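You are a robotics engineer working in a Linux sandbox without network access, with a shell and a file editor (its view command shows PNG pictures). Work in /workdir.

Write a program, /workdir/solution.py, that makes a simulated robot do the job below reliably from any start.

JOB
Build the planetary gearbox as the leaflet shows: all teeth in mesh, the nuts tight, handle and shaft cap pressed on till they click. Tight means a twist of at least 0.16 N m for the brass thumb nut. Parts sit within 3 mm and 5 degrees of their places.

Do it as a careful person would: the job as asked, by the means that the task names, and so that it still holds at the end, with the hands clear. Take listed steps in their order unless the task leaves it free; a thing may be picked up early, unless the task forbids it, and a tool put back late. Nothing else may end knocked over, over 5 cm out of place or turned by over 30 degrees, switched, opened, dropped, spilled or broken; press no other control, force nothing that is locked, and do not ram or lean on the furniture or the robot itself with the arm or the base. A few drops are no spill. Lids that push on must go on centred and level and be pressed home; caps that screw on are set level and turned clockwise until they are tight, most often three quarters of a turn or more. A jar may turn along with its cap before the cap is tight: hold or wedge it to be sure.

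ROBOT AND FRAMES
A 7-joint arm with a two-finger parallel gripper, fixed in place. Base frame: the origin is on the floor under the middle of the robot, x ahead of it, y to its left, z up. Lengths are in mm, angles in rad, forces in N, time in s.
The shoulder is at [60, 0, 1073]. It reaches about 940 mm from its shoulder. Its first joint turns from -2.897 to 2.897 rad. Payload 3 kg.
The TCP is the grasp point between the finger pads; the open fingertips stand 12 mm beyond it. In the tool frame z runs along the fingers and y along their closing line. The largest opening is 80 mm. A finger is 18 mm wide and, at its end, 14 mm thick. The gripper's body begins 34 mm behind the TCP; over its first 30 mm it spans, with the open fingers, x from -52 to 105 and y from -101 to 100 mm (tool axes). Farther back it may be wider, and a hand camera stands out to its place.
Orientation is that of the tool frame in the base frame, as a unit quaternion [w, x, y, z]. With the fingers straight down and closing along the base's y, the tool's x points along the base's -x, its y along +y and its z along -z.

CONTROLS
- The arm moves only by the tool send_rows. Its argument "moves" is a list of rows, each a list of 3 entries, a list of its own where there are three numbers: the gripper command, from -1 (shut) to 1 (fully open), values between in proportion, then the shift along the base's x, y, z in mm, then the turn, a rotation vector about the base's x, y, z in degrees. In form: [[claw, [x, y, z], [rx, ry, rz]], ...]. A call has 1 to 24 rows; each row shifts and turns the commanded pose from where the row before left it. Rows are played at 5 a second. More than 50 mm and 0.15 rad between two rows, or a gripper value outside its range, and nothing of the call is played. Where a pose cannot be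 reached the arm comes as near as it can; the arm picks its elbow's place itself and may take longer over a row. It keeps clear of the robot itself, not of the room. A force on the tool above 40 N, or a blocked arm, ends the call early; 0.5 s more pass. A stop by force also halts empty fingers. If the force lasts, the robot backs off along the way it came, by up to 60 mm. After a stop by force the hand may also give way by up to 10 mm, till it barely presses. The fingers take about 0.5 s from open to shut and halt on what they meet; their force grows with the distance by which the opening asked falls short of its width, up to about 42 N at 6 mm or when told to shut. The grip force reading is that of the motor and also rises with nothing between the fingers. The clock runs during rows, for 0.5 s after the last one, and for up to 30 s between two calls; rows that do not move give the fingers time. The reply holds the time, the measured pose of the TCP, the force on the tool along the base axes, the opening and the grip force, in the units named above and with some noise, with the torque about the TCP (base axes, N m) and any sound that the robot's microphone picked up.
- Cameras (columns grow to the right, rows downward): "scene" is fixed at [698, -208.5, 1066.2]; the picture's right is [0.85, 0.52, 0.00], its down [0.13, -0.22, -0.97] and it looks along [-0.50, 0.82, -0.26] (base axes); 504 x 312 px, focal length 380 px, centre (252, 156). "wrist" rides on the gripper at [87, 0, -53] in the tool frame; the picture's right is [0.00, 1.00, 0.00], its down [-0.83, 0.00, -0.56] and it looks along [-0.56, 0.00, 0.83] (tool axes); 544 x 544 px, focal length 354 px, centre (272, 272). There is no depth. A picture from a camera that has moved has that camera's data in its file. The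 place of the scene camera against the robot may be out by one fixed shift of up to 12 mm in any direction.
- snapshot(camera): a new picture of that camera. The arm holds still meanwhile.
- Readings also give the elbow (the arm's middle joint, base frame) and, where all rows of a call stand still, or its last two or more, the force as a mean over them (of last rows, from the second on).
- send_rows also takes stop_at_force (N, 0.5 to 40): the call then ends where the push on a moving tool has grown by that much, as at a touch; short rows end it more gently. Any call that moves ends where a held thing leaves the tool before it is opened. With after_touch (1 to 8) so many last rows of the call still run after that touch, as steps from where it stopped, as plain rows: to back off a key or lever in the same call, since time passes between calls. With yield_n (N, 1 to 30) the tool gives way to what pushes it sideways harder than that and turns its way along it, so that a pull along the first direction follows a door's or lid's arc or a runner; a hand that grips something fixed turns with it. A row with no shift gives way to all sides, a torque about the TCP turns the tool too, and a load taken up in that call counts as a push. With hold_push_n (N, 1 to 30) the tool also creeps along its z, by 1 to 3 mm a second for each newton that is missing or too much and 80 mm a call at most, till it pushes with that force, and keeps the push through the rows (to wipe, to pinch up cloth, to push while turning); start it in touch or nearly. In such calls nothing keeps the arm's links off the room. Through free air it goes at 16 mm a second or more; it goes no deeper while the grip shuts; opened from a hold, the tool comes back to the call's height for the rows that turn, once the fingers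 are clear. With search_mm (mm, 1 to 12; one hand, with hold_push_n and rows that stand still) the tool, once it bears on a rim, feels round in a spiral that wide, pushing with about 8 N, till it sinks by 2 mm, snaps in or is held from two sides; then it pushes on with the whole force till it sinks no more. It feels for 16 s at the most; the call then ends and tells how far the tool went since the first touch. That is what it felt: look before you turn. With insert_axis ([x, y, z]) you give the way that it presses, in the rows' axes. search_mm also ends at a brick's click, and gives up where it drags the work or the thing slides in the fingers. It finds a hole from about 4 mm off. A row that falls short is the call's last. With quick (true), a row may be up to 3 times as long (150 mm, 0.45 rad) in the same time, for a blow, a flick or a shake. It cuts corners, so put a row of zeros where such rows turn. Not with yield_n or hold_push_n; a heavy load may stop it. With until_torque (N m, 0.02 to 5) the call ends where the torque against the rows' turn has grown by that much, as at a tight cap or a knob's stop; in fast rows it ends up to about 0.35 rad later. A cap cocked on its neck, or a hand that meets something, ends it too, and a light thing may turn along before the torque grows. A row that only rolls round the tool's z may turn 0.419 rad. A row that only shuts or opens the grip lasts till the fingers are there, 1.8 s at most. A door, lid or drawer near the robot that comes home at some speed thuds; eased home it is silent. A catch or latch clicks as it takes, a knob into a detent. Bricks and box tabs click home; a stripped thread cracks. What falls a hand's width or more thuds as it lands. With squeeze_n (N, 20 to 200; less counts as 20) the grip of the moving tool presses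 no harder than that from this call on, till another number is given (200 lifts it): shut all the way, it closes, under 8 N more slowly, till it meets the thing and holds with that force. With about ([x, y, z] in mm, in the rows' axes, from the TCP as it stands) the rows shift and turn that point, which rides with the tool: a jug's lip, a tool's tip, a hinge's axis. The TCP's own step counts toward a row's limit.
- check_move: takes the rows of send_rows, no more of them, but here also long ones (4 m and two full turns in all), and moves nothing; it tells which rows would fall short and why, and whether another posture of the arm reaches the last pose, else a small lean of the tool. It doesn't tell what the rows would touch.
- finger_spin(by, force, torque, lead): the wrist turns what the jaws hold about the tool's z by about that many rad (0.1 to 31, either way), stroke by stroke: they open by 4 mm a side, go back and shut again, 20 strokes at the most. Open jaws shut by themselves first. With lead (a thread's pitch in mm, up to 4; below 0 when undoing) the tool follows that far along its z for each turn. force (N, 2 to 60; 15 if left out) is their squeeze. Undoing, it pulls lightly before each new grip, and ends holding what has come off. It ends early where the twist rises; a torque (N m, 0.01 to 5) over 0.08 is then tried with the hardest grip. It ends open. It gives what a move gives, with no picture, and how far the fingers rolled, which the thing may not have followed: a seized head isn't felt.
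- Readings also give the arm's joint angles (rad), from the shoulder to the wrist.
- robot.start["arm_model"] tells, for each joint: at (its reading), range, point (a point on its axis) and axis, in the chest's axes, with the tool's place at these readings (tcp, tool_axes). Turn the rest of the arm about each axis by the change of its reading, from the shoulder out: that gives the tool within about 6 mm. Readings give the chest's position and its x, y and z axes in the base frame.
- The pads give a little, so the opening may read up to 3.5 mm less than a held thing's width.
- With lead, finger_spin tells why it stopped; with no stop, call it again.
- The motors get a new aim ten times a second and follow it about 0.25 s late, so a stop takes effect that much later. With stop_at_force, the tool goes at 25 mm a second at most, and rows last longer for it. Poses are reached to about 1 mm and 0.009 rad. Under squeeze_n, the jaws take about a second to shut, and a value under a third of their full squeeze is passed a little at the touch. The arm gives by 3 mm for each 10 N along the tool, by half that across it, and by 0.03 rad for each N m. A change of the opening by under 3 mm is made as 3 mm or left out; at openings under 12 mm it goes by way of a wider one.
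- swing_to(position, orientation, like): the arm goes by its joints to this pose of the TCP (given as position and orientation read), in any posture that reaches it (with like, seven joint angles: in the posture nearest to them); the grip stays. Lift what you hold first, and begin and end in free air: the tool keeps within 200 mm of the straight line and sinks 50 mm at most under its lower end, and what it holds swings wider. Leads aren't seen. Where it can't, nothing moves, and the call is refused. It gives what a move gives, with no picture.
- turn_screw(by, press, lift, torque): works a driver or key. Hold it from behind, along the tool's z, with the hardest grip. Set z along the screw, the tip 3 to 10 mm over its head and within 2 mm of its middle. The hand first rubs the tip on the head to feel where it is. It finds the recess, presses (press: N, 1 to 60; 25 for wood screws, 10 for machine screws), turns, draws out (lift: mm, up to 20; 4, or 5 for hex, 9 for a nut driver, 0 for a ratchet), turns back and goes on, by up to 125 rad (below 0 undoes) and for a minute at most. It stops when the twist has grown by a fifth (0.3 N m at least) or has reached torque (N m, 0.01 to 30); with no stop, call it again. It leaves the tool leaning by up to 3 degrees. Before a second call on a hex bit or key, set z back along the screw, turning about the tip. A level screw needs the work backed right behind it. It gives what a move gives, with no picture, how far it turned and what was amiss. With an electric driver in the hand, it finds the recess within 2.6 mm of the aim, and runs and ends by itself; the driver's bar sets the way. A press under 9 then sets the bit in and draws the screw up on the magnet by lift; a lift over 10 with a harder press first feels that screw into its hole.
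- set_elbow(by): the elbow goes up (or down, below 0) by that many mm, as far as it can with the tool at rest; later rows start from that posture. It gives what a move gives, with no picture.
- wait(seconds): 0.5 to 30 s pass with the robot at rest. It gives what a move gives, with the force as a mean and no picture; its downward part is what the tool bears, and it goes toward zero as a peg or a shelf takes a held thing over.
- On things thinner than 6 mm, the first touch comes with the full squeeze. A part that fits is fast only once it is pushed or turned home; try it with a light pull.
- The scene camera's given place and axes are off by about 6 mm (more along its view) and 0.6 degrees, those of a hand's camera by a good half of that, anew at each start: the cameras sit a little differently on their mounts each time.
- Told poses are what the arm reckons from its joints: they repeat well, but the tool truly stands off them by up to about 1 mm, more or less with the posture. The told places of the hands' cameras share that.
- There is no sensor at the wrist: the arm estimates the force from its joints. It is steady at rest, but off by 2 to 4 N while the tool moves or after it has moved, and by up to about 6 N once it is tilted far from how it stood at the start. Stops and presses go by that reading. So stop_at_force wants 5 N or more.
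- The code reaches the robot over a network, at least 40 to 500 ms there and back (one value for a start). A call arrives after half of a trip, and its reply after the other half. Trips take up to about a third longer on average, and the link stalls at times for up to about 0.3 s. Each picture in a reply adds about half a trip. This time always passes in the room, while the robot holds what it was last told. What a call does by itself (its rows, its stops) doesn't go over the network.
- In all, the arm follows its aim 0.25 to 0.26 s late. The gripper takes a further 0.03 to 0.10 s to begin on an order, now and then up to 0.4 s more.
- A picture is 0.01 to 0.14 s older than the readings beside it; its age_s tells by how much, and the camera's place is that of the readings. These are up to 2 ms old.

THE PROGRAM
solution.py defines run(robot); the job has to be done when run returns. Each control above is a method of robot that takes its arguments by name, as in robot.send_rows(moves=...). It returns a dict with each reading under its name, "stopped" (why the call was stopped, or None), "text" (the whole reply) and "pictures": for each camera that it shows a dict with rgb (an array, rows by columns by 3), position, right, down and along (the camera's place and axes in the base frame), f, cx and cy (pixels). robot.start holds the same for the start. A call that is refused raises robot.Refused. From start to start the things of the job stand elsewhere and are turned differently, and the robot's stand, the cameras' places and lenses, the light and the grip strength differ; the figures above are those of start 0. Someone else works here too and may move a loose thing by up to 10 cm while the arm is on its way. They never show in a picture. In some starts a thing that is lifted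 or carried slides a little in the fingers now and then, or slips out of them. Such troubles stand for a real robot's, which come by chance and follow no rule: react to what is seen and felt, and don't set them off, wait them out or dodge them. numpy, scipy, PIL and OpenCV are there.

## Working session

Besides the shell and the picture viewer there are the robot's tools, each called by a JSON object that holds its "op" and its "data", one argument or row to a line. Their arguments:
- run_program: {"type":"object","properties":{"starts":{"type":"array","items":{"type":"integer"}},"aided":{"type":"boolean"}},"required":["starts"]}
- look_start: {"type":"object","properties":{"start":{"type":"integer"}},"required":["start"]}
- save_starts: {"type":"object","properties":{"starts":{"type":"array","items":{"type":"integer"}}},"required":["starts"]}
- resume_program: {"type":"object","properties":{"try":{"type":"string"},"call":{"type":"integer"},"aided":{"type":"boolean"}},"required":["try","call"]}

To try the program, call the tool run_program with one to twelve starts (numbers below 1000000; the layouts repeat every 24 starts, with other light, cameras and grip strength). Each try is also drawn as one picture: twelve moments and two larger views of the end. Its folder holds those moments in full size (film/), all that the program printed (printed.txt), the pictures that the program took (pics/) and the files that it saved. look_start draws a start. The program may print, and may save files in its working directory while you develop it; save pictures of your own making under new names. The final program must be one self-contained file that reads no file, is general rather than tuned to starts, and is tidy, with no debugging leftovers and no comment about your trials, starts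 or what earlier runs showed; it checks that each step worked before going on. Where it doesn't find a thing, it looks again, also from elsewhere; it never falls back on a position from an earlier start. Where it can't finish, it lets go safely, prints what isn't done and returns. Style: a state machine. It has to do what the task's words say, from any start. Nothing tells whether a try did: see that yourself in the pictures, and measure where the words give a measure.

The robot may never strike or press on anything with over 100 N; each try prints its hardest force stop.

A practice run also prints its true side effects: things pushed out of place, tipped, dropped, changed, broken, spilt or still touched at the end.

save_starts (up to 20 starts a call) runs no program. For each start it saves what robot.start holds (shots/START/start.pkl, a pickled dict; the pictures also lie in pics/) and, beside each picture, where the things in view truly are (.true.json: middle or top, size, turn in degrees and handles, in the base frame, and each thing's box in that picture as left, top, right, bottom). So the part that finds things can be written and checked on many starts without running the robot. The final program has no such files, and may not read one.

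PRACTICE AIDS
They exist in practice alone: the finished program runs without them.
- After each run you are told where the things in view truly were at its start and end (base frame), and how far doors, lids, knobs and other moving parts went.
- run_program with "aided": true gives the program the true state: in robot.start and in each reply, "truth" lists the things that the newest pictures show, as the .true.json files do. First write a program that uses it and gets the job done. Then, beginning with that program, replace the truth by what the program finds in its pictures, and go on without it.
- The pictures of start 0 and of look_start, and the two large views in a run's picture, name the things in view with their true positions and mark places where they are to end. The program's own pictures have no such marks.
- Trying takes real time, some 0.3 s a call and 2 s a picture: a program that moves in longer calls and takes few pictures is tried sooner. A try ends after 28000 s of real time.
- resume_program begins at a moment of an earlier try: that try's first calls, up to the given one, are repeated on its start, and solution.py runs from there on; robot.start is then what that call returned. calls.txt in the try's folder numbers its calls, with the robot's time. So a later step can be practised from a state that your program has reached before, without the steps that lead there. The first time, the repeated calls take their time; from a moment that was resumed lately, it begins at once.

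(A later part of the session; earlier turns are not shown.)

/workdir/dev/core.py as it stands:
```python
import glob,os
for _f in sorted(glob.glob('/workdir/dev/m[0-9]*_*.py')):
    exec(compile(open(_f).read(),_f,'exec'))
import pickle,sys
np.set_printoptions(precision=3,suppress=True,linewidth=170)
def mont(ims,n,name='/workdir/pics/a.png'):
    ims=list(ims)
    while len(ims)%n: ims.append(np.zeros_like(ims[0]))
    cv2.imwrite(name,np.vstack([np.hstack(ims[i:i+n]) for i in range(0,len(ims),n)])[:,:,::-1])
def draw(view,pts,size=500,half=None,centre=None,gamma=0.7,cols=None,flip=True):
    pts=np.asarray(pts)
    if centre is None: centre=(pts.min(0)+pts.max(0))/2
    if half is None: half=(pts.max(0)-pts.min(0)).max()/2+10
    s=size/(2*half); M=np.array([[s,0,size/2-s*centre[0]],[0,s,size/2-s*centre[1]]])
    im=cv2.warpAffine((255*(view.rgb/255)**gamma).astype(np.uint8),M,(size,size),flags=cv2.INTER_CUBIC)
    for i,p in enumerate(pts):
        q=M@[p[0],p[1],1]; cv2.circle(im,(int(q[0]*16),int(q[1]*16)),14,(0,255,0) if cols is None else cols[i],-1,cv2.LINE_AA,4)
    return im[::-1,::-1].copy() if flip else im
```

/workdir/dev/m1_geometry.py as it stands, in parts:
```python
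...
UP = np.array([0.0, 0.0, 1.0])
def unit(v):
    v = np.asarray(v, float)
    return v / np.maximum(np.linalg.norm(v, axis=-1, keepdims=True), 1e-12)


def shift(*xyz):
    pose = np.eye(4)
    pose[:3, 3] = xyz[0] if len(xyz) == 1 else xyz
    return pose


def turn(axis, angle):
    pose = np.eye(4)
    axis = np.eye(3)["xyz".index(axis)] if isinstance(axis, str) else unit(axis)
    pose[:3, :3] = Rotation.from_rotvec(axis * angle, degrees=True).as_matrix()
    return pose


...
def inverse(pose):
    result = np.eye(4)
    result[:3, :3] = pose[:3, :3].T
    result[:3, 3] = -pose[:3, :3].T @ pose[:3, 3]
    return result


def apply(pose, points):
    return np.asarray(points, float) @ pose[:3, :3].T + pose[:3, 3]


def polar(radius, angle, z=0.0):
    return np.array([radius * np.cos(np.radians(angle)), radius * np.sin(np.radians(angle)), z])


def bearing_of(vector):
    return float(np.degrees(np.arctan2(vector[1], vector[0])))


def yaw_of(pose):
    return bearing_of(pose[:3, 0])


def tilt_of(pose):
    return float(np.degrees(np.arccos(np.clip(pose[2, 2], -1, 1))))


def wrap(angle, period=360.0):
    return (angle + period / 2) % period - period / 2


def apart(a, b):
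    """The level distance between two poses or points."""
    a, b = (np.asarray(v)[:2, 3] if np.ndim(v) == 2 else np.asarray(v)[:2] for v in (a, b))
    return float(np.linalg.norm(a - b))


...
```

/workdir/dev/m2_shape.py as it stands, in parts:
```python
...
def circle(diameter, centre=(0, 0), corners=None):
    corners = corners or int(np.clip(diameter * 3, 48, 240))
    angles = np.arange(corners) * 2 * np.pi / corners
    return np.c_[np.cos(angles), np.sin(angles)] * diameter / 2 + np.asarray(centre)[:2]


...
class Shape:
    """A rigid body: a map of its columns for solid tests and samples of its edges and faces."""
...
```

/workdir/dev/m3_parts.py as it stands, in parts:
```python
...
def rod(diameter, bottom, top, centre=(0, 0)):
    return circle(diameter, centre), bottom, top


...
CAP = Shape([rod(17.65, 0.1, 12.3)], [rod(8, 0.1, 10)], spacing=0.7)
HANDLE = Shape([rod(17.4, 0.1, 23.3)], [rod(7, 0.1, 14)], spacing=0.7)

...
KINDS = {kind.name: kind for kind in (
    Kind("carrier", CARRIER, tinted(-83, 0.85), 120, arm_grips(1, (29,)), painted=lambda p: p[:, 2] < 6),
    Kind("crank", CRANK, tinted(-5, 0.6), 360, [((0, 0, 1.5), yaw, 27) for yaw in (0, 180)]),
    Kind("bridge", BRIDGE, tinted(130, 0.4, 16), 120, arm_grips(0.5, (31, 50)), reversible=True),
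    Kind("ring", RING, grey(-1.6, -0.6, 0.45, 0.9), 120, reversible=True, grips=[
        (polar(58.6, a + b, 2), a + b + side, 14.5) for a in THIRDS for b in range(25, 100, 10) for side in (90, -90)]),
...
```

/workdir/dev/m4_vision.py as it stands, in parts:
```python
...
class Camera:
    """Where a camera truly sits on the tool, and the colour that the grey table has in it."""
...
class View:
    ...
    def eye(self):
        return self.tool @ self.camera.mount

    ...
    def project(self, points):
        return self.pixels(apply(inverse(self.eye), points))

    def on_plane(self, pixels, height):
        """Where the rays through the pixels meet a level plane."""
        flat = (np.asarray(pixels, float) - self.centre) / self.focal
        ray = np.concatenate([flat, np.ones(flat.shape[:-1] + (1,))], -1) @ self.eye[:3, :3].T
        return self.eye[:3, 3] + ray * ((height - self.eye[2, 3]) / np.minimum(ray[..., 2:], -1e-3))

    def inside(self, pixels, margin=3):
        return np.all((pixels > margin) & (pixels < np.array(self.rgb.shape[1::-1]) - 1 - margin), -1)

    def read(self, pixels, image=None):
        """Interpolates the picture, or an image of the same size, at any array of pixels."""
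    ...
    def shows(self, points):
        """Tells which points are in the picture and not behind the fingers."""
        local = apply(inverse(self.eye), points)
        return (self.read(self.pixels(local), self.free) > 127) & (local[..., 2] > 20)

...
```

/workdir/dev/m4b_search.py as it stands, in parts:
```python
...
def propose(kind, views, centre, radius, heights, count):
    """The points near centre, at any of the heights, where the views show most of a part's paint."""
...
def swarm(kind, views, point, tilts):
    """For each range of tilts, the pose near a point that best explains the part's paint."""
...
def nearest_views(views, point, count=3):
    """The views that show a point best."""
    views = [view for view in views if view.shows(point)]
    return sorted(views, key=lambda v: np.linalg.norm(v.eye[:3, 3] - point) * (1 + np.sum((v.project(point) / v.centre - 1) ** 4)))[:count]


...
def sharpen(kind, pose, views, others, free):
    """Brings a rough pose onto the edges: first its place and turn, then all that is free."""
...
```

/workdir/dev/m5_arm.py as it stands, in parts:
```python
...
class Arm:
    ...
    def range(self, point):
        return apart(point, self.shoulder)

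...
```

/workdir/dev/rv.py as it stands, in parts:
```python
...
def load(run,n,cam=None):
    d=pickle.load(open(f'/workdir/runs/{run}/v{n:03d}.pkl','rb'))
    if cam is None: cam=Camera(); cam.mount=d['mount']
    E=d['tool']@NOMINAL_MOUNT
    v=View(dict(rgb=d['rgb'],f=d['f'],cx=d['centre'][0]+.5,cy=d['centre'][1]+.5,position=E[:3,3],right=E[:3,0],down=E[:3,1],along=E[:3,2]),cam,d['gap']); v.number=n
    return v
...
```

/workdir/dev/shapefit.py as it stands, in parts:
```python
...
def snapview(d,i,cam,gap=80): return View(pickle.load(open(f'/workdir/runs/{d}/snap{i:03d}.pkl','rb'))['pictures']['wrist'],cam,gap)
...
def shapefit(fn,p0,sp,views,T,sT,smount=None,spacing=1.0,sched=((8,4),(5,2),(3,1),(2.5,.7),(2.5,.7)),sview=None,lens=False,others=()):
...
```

```bash
cd /workdir; cat > dev/t11.py <<'EOF'
exec(open('/workdir/dev/shapefit.py').read())
L=pickle.load(open('/workdir/dev/labels.pkl','rb')); ims=[]
mount,F,parts=L[0]; cam=Camera(); cam.mount=mount
views=[snapview('003_start0',i,cam) for i in range(19,61)]
v0=snapview('003_start0',1,cam); cam.white=np.array([138.,125,111])
k=KINDS['handle']; sv=[snapview('004_start0',i,cam) for i in range(5,15)]
p=propose(k,sv,F[:3,3],520,[757],1)[0]; vs=nearest_views(views,p,6)
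sc,P=swarm(k,vs[:3],p,[(90,90)])[0]; P,q=sharpen(k,P,vs[:4],(),False); print(P,q)
for v in vs:
    ims.append(draw(v,np.array([[-9,-9]]),330,half=354*20/np.linalg.norm(v.eye[:3,3]-p),centre=v.project(apply(P,HANDLE.middle)),gamma=.45))
for st in (1,2,3,4,5,6,8,9,10):
    mount,F,parts=L[st]; cam=Camera(); cam.mount=mount; sv=[snapview(f'004_start{st}',i,cam) for i in range(1,15)]
    ring=apply(F,[polar(r,a) for r in (98,104) for a in range(0,360,6)])
    cam.white=np.median(np.vstack([v.read(v.project(ring[v.shows(ring)])) for v in sv[:4]]),0); sv=sv[4:]; res=[]
    for p in propose(k,sv,F[:3,3],520,[757],14):
        vs=nearest_views(sv,p)
        if len(vs)<1 or apart(p,F)<110 or bearing_of(p-[60,0,0])>bearing_of(F[:3,3]-[60,0,0]): continue
        for sc,P in swarm(k,vs,p,[(0,0),(90,90)]):
            P,q=sharpen(k,P,vs,(),False); res.append((q,sc,P,vs))
    q,sc,P,vs=max(res,key=lambda r:r[0]); print(st,q,sc,tilt_of(P),P[:3,3])
    v=vs[0]; ims.append(draw(v,np.array([[-9,-9]]),330,half=354*20/np.linalg.norm(v.eye[:3,3]-P[:3,3]),centre=v.project(apply(P,HANDLE.middle)),gamma=.45))
mont(ims,4)
EOF
python dev/t11.py
```

```text
[[ -0.749  -0.647  -0.144 862.611]
 [ -0.109  -0.094   0.99  137.192]
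 [ -0.654   0.756   0.    756.146]
 [  0.      0.      0.      1.   ]] 0.18476416712493943
1 0.8219523474502048 0.6538646056011085 89.7501325155204 [510.787 379.63  756.604]
2 0.6549025436082828 0.7438527476445282 89.92278776694405 [488.057 -75.144 757.685]
3 0.8129047085922027 0.5259755235438138 0.03286918648520893 [ 818.433 1011.885  750.963]
4 0.6630639780408809 0.7744288848042828 89.97750447745315 [538.809 140.065 755.968]
5 0.8151142735168576 0.8172212550669763 90.06757914562611 [376.367 371.176 757.174]
6 0.7851101653401651 0.45883002274588625 0.10401528742499519 [486.3   141.839 747.885]
8 0.507409133736125 0.5773064914913224 0.08257305542004136 [612.256 618.301 739.059]
9 0.7635833714895973 0.6970418983119533 89.9762641555635 [543.842 368.054 756.369]
10 0.8028917325543263 0.7115811734175193 90.01685401252527 [458.736 440.429 757.136]
```

View /workdir/pics/a.png

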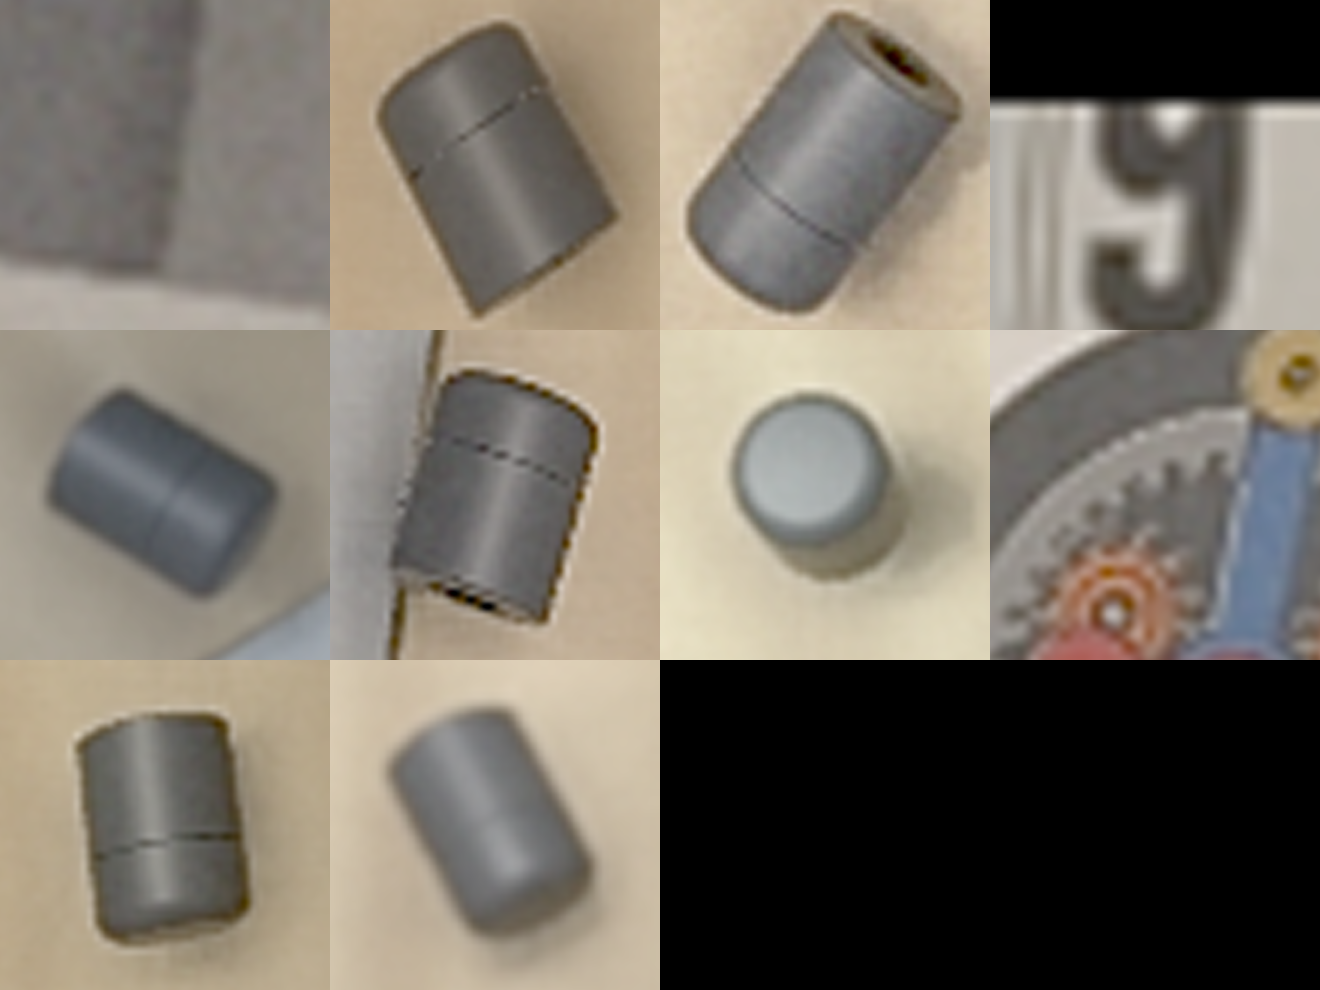

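```bash
cd /workdir; python - <<'EOF'
s=open('/workdir/dev/m3_parts.py').read()
s=s.replace("HANDLE = Shape([rod(17.4, 0.1, 23.3)], [rod(7, 0.1, 14)], spacing=0.7)","HANDLE = Shape([rod(17.5, 0.1, 21.8), rod(14.5, 21.8, 23.7)], [rod(7.5, 0.1, 14)], spacing=0.7)")
open('/workdir/dev/m3_parts.py','w').write(s)
EOF
cat > dev/m4c_clutter.py <<'EOF'


def stereo_points(views):
    """Points of anything with a pattern, from features that two views share."""
    sift, points = cv2.SIFT_create(700, contrastThreshold=0.015), [np.zeros((0, 3))]
    features = [sift.detectAndCompute(view.rgb.mean(2).astype(np.uint8), view.free) for view in views]
    for (a, (spots_a, marks_a)), (b, (spots_b, marks_b)) in itertools.combinations(zip(views, features), 2):
        base = b.eye[:3, 3] - a.eye[:3, 3]
        if len(spots_a) < 2 or len(spots_b) < 2 or not 50 < np.linalg.norm(base) < 330:
            continue
        pairs = [m for m, n in cv2.BFMatcher().knnMatch(marks_a, marks_b, k=2) if m.distance < 0.8 * n.distance]
        if pairs:
            ray_a = a.rays([spots_a[m.queryIdx].pt for m in pairs])
            ray_b = b.rays([spots_b[m.trainIdx].pt for m in pairs])
            normal = np.cross(ray_a, ray_b)
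            length = np.sum(np.cross(base, ray_b) * normal, 1) / (np.sum(normal ** 2, 1) + 1e-12)
            good = (np.abs(unit(normal) @ base) < 2) & (length > 80) & (length < 800)
            points.append(a.eye[:3, 3] + ray_a[good] * length[good, None])
    return np.vstack(points)
EOF
python - <<'EOF'
s=open('/workdir/dev/m4_vision.py').read()
a=s.index("    def on_plane("); b=s.index("    def inside(")
s=s[:a]+'''    def rays(self, pixels):
        flat = (np.asarray(pixels, float) - self.centre) / self.focal
        return unit(np.c_[flat, np.ones(len(flat))] @ self.eye[:3, :3].T)

'''+s[b:]
open('/workdir/dev/m4_vision.py','w').write(s)
EOF
cat > dev/t12.py <<'EOF'
exec(open('/workdir/dev/shapefit.py').read())
import time
L=pickle.load(open('/workdir/dev/labels.pkl','rb')); ims=[]
for st,(mount,F,parts) in L.items():
    cam=Camera(); cam.mount=mount; sv=[snapview(f'004_start{st}',i,cam) for i in range(5,15)]
    t=time.time(); P=stereo_points(sv); P=P[(P[:,2]>770)]; P=P[np.linalg.norm(P[:,:2]-F[:2,3],axis=1)>100]
    az=bearing_of(F[:3,3]-[60,0,0]); B=inverse(shift(F[:3,3])@turn('z',az))
    line=np.arange(-495,495,3.); x,y=np.meshgrid(-line,-line,indexing='ij'); g=apply(inverse(B),np.dstack([x,y,0*x+8]))
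    tot=np.zeros(x.shape+(3,)); w=np.zeros(x.shape)+1e-20
    for v in sv:
        k=v.shows(g)/np.linalg.norm(g-v.eye[:3,3],axis=2)**8; tot+=v.read(v.project(g))*k[...,None]; w+=k
    im=(tot/w[...,None]).astype(np.uint8)
    for p in apply(B,P): cv2.circle(im,(int((495-p[1])/3),int((495-p[0])/3)),1,(255,int(min(255,p[2])),0),-1)
    cv2.putText(im,str(st),(4,16),0,.6,(255,255,255),2); ims.append(im)
    rng=np.random.default_rng(0); best=None
    for _ in range(400):
        a,b,c=P[rng.choice(len(P),3,replace=False)]; n=unit(np.cross(b-a,c-a)); n*=np.sign(n[2]); m=np.abs((P-a)@n)<4
        if best is None or m.sum()>best.sum(): best=m
    Q=P[best]; c=Q.mean(0); n=np.linalg.svd(Q-c)[2][2]; n*=np.sign(n[2]); u=unit(np.cross(UP,n)); d=-unit(n*[1,1,0])
    foot_d=((c-F[:3,3])@n)/(d@n)
    print(st,len(P),best.sum(),'lean %.0f dir-az %.0f dist %.0f'%(np.degrees(np.arcsin(n[2])),wrap(bearing_of(d)-az),foot_d),'lateral',np.percentile((Q-F[:3,3])@u,[0,100]),'z',np.percentile(Q[:,2]-740,[0,100]),'post',round(wrap(yaw_of(F)-bearing_of(d),120)),round(time.time()-t,1))
mont(ims,4)
EOF
python dev/t12.py
```

```text
0 69 69 lean 83 dir-az 34 dist -378 lateral [-262.606  269.003] z [ 30.72  130.464] post -55 0.7
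1 96 96 lean 77 dir-az 17 dist -75 lateral [-450.329  239.15 ] z [ 30.056 139.56 ] post 30 0.6
2 91 73 lean 30 dir-az -25 dist 159 lateral [-153.986  160.43 ] z [ 30.434 153.347] post -4 0.6
3 43 43 lean 86 dir-az -20 dist -665 lateral [-450.93   358.488] z [31.076 85.356] post -10 0.6
4 112 112 lean 74 dir-az -3 dist -58 lateral [-470.148  398.574] z [ 30.063 145.349] post -8 0.7
5 49 49 lean 76 dir-az 21 dist -59 lateral [-439.38   214.608] z [ 30.218 124.114] post 34 0.6
6 72 72 lean 71 dir-az 10 dist 5 lateral [-437.57   233.863] z [ 30.632 150.351] post -23 0.7
8 65 65 lean 80 dir-az 2 dist -198 lateral [-455.978  390.74 ] z [ 30.014 140.596] post 35 0.6
9 35 35 lean 87 dir-az 172 dist -947 lateral [-185.746  477.751] z [ 30.11  121.719] post 59 0.7
10 97 97 lean 82 dir-az -31 dist -266 lateral [-448.472  275.716] z [ 30.206 158.059] post 8 0.7
```

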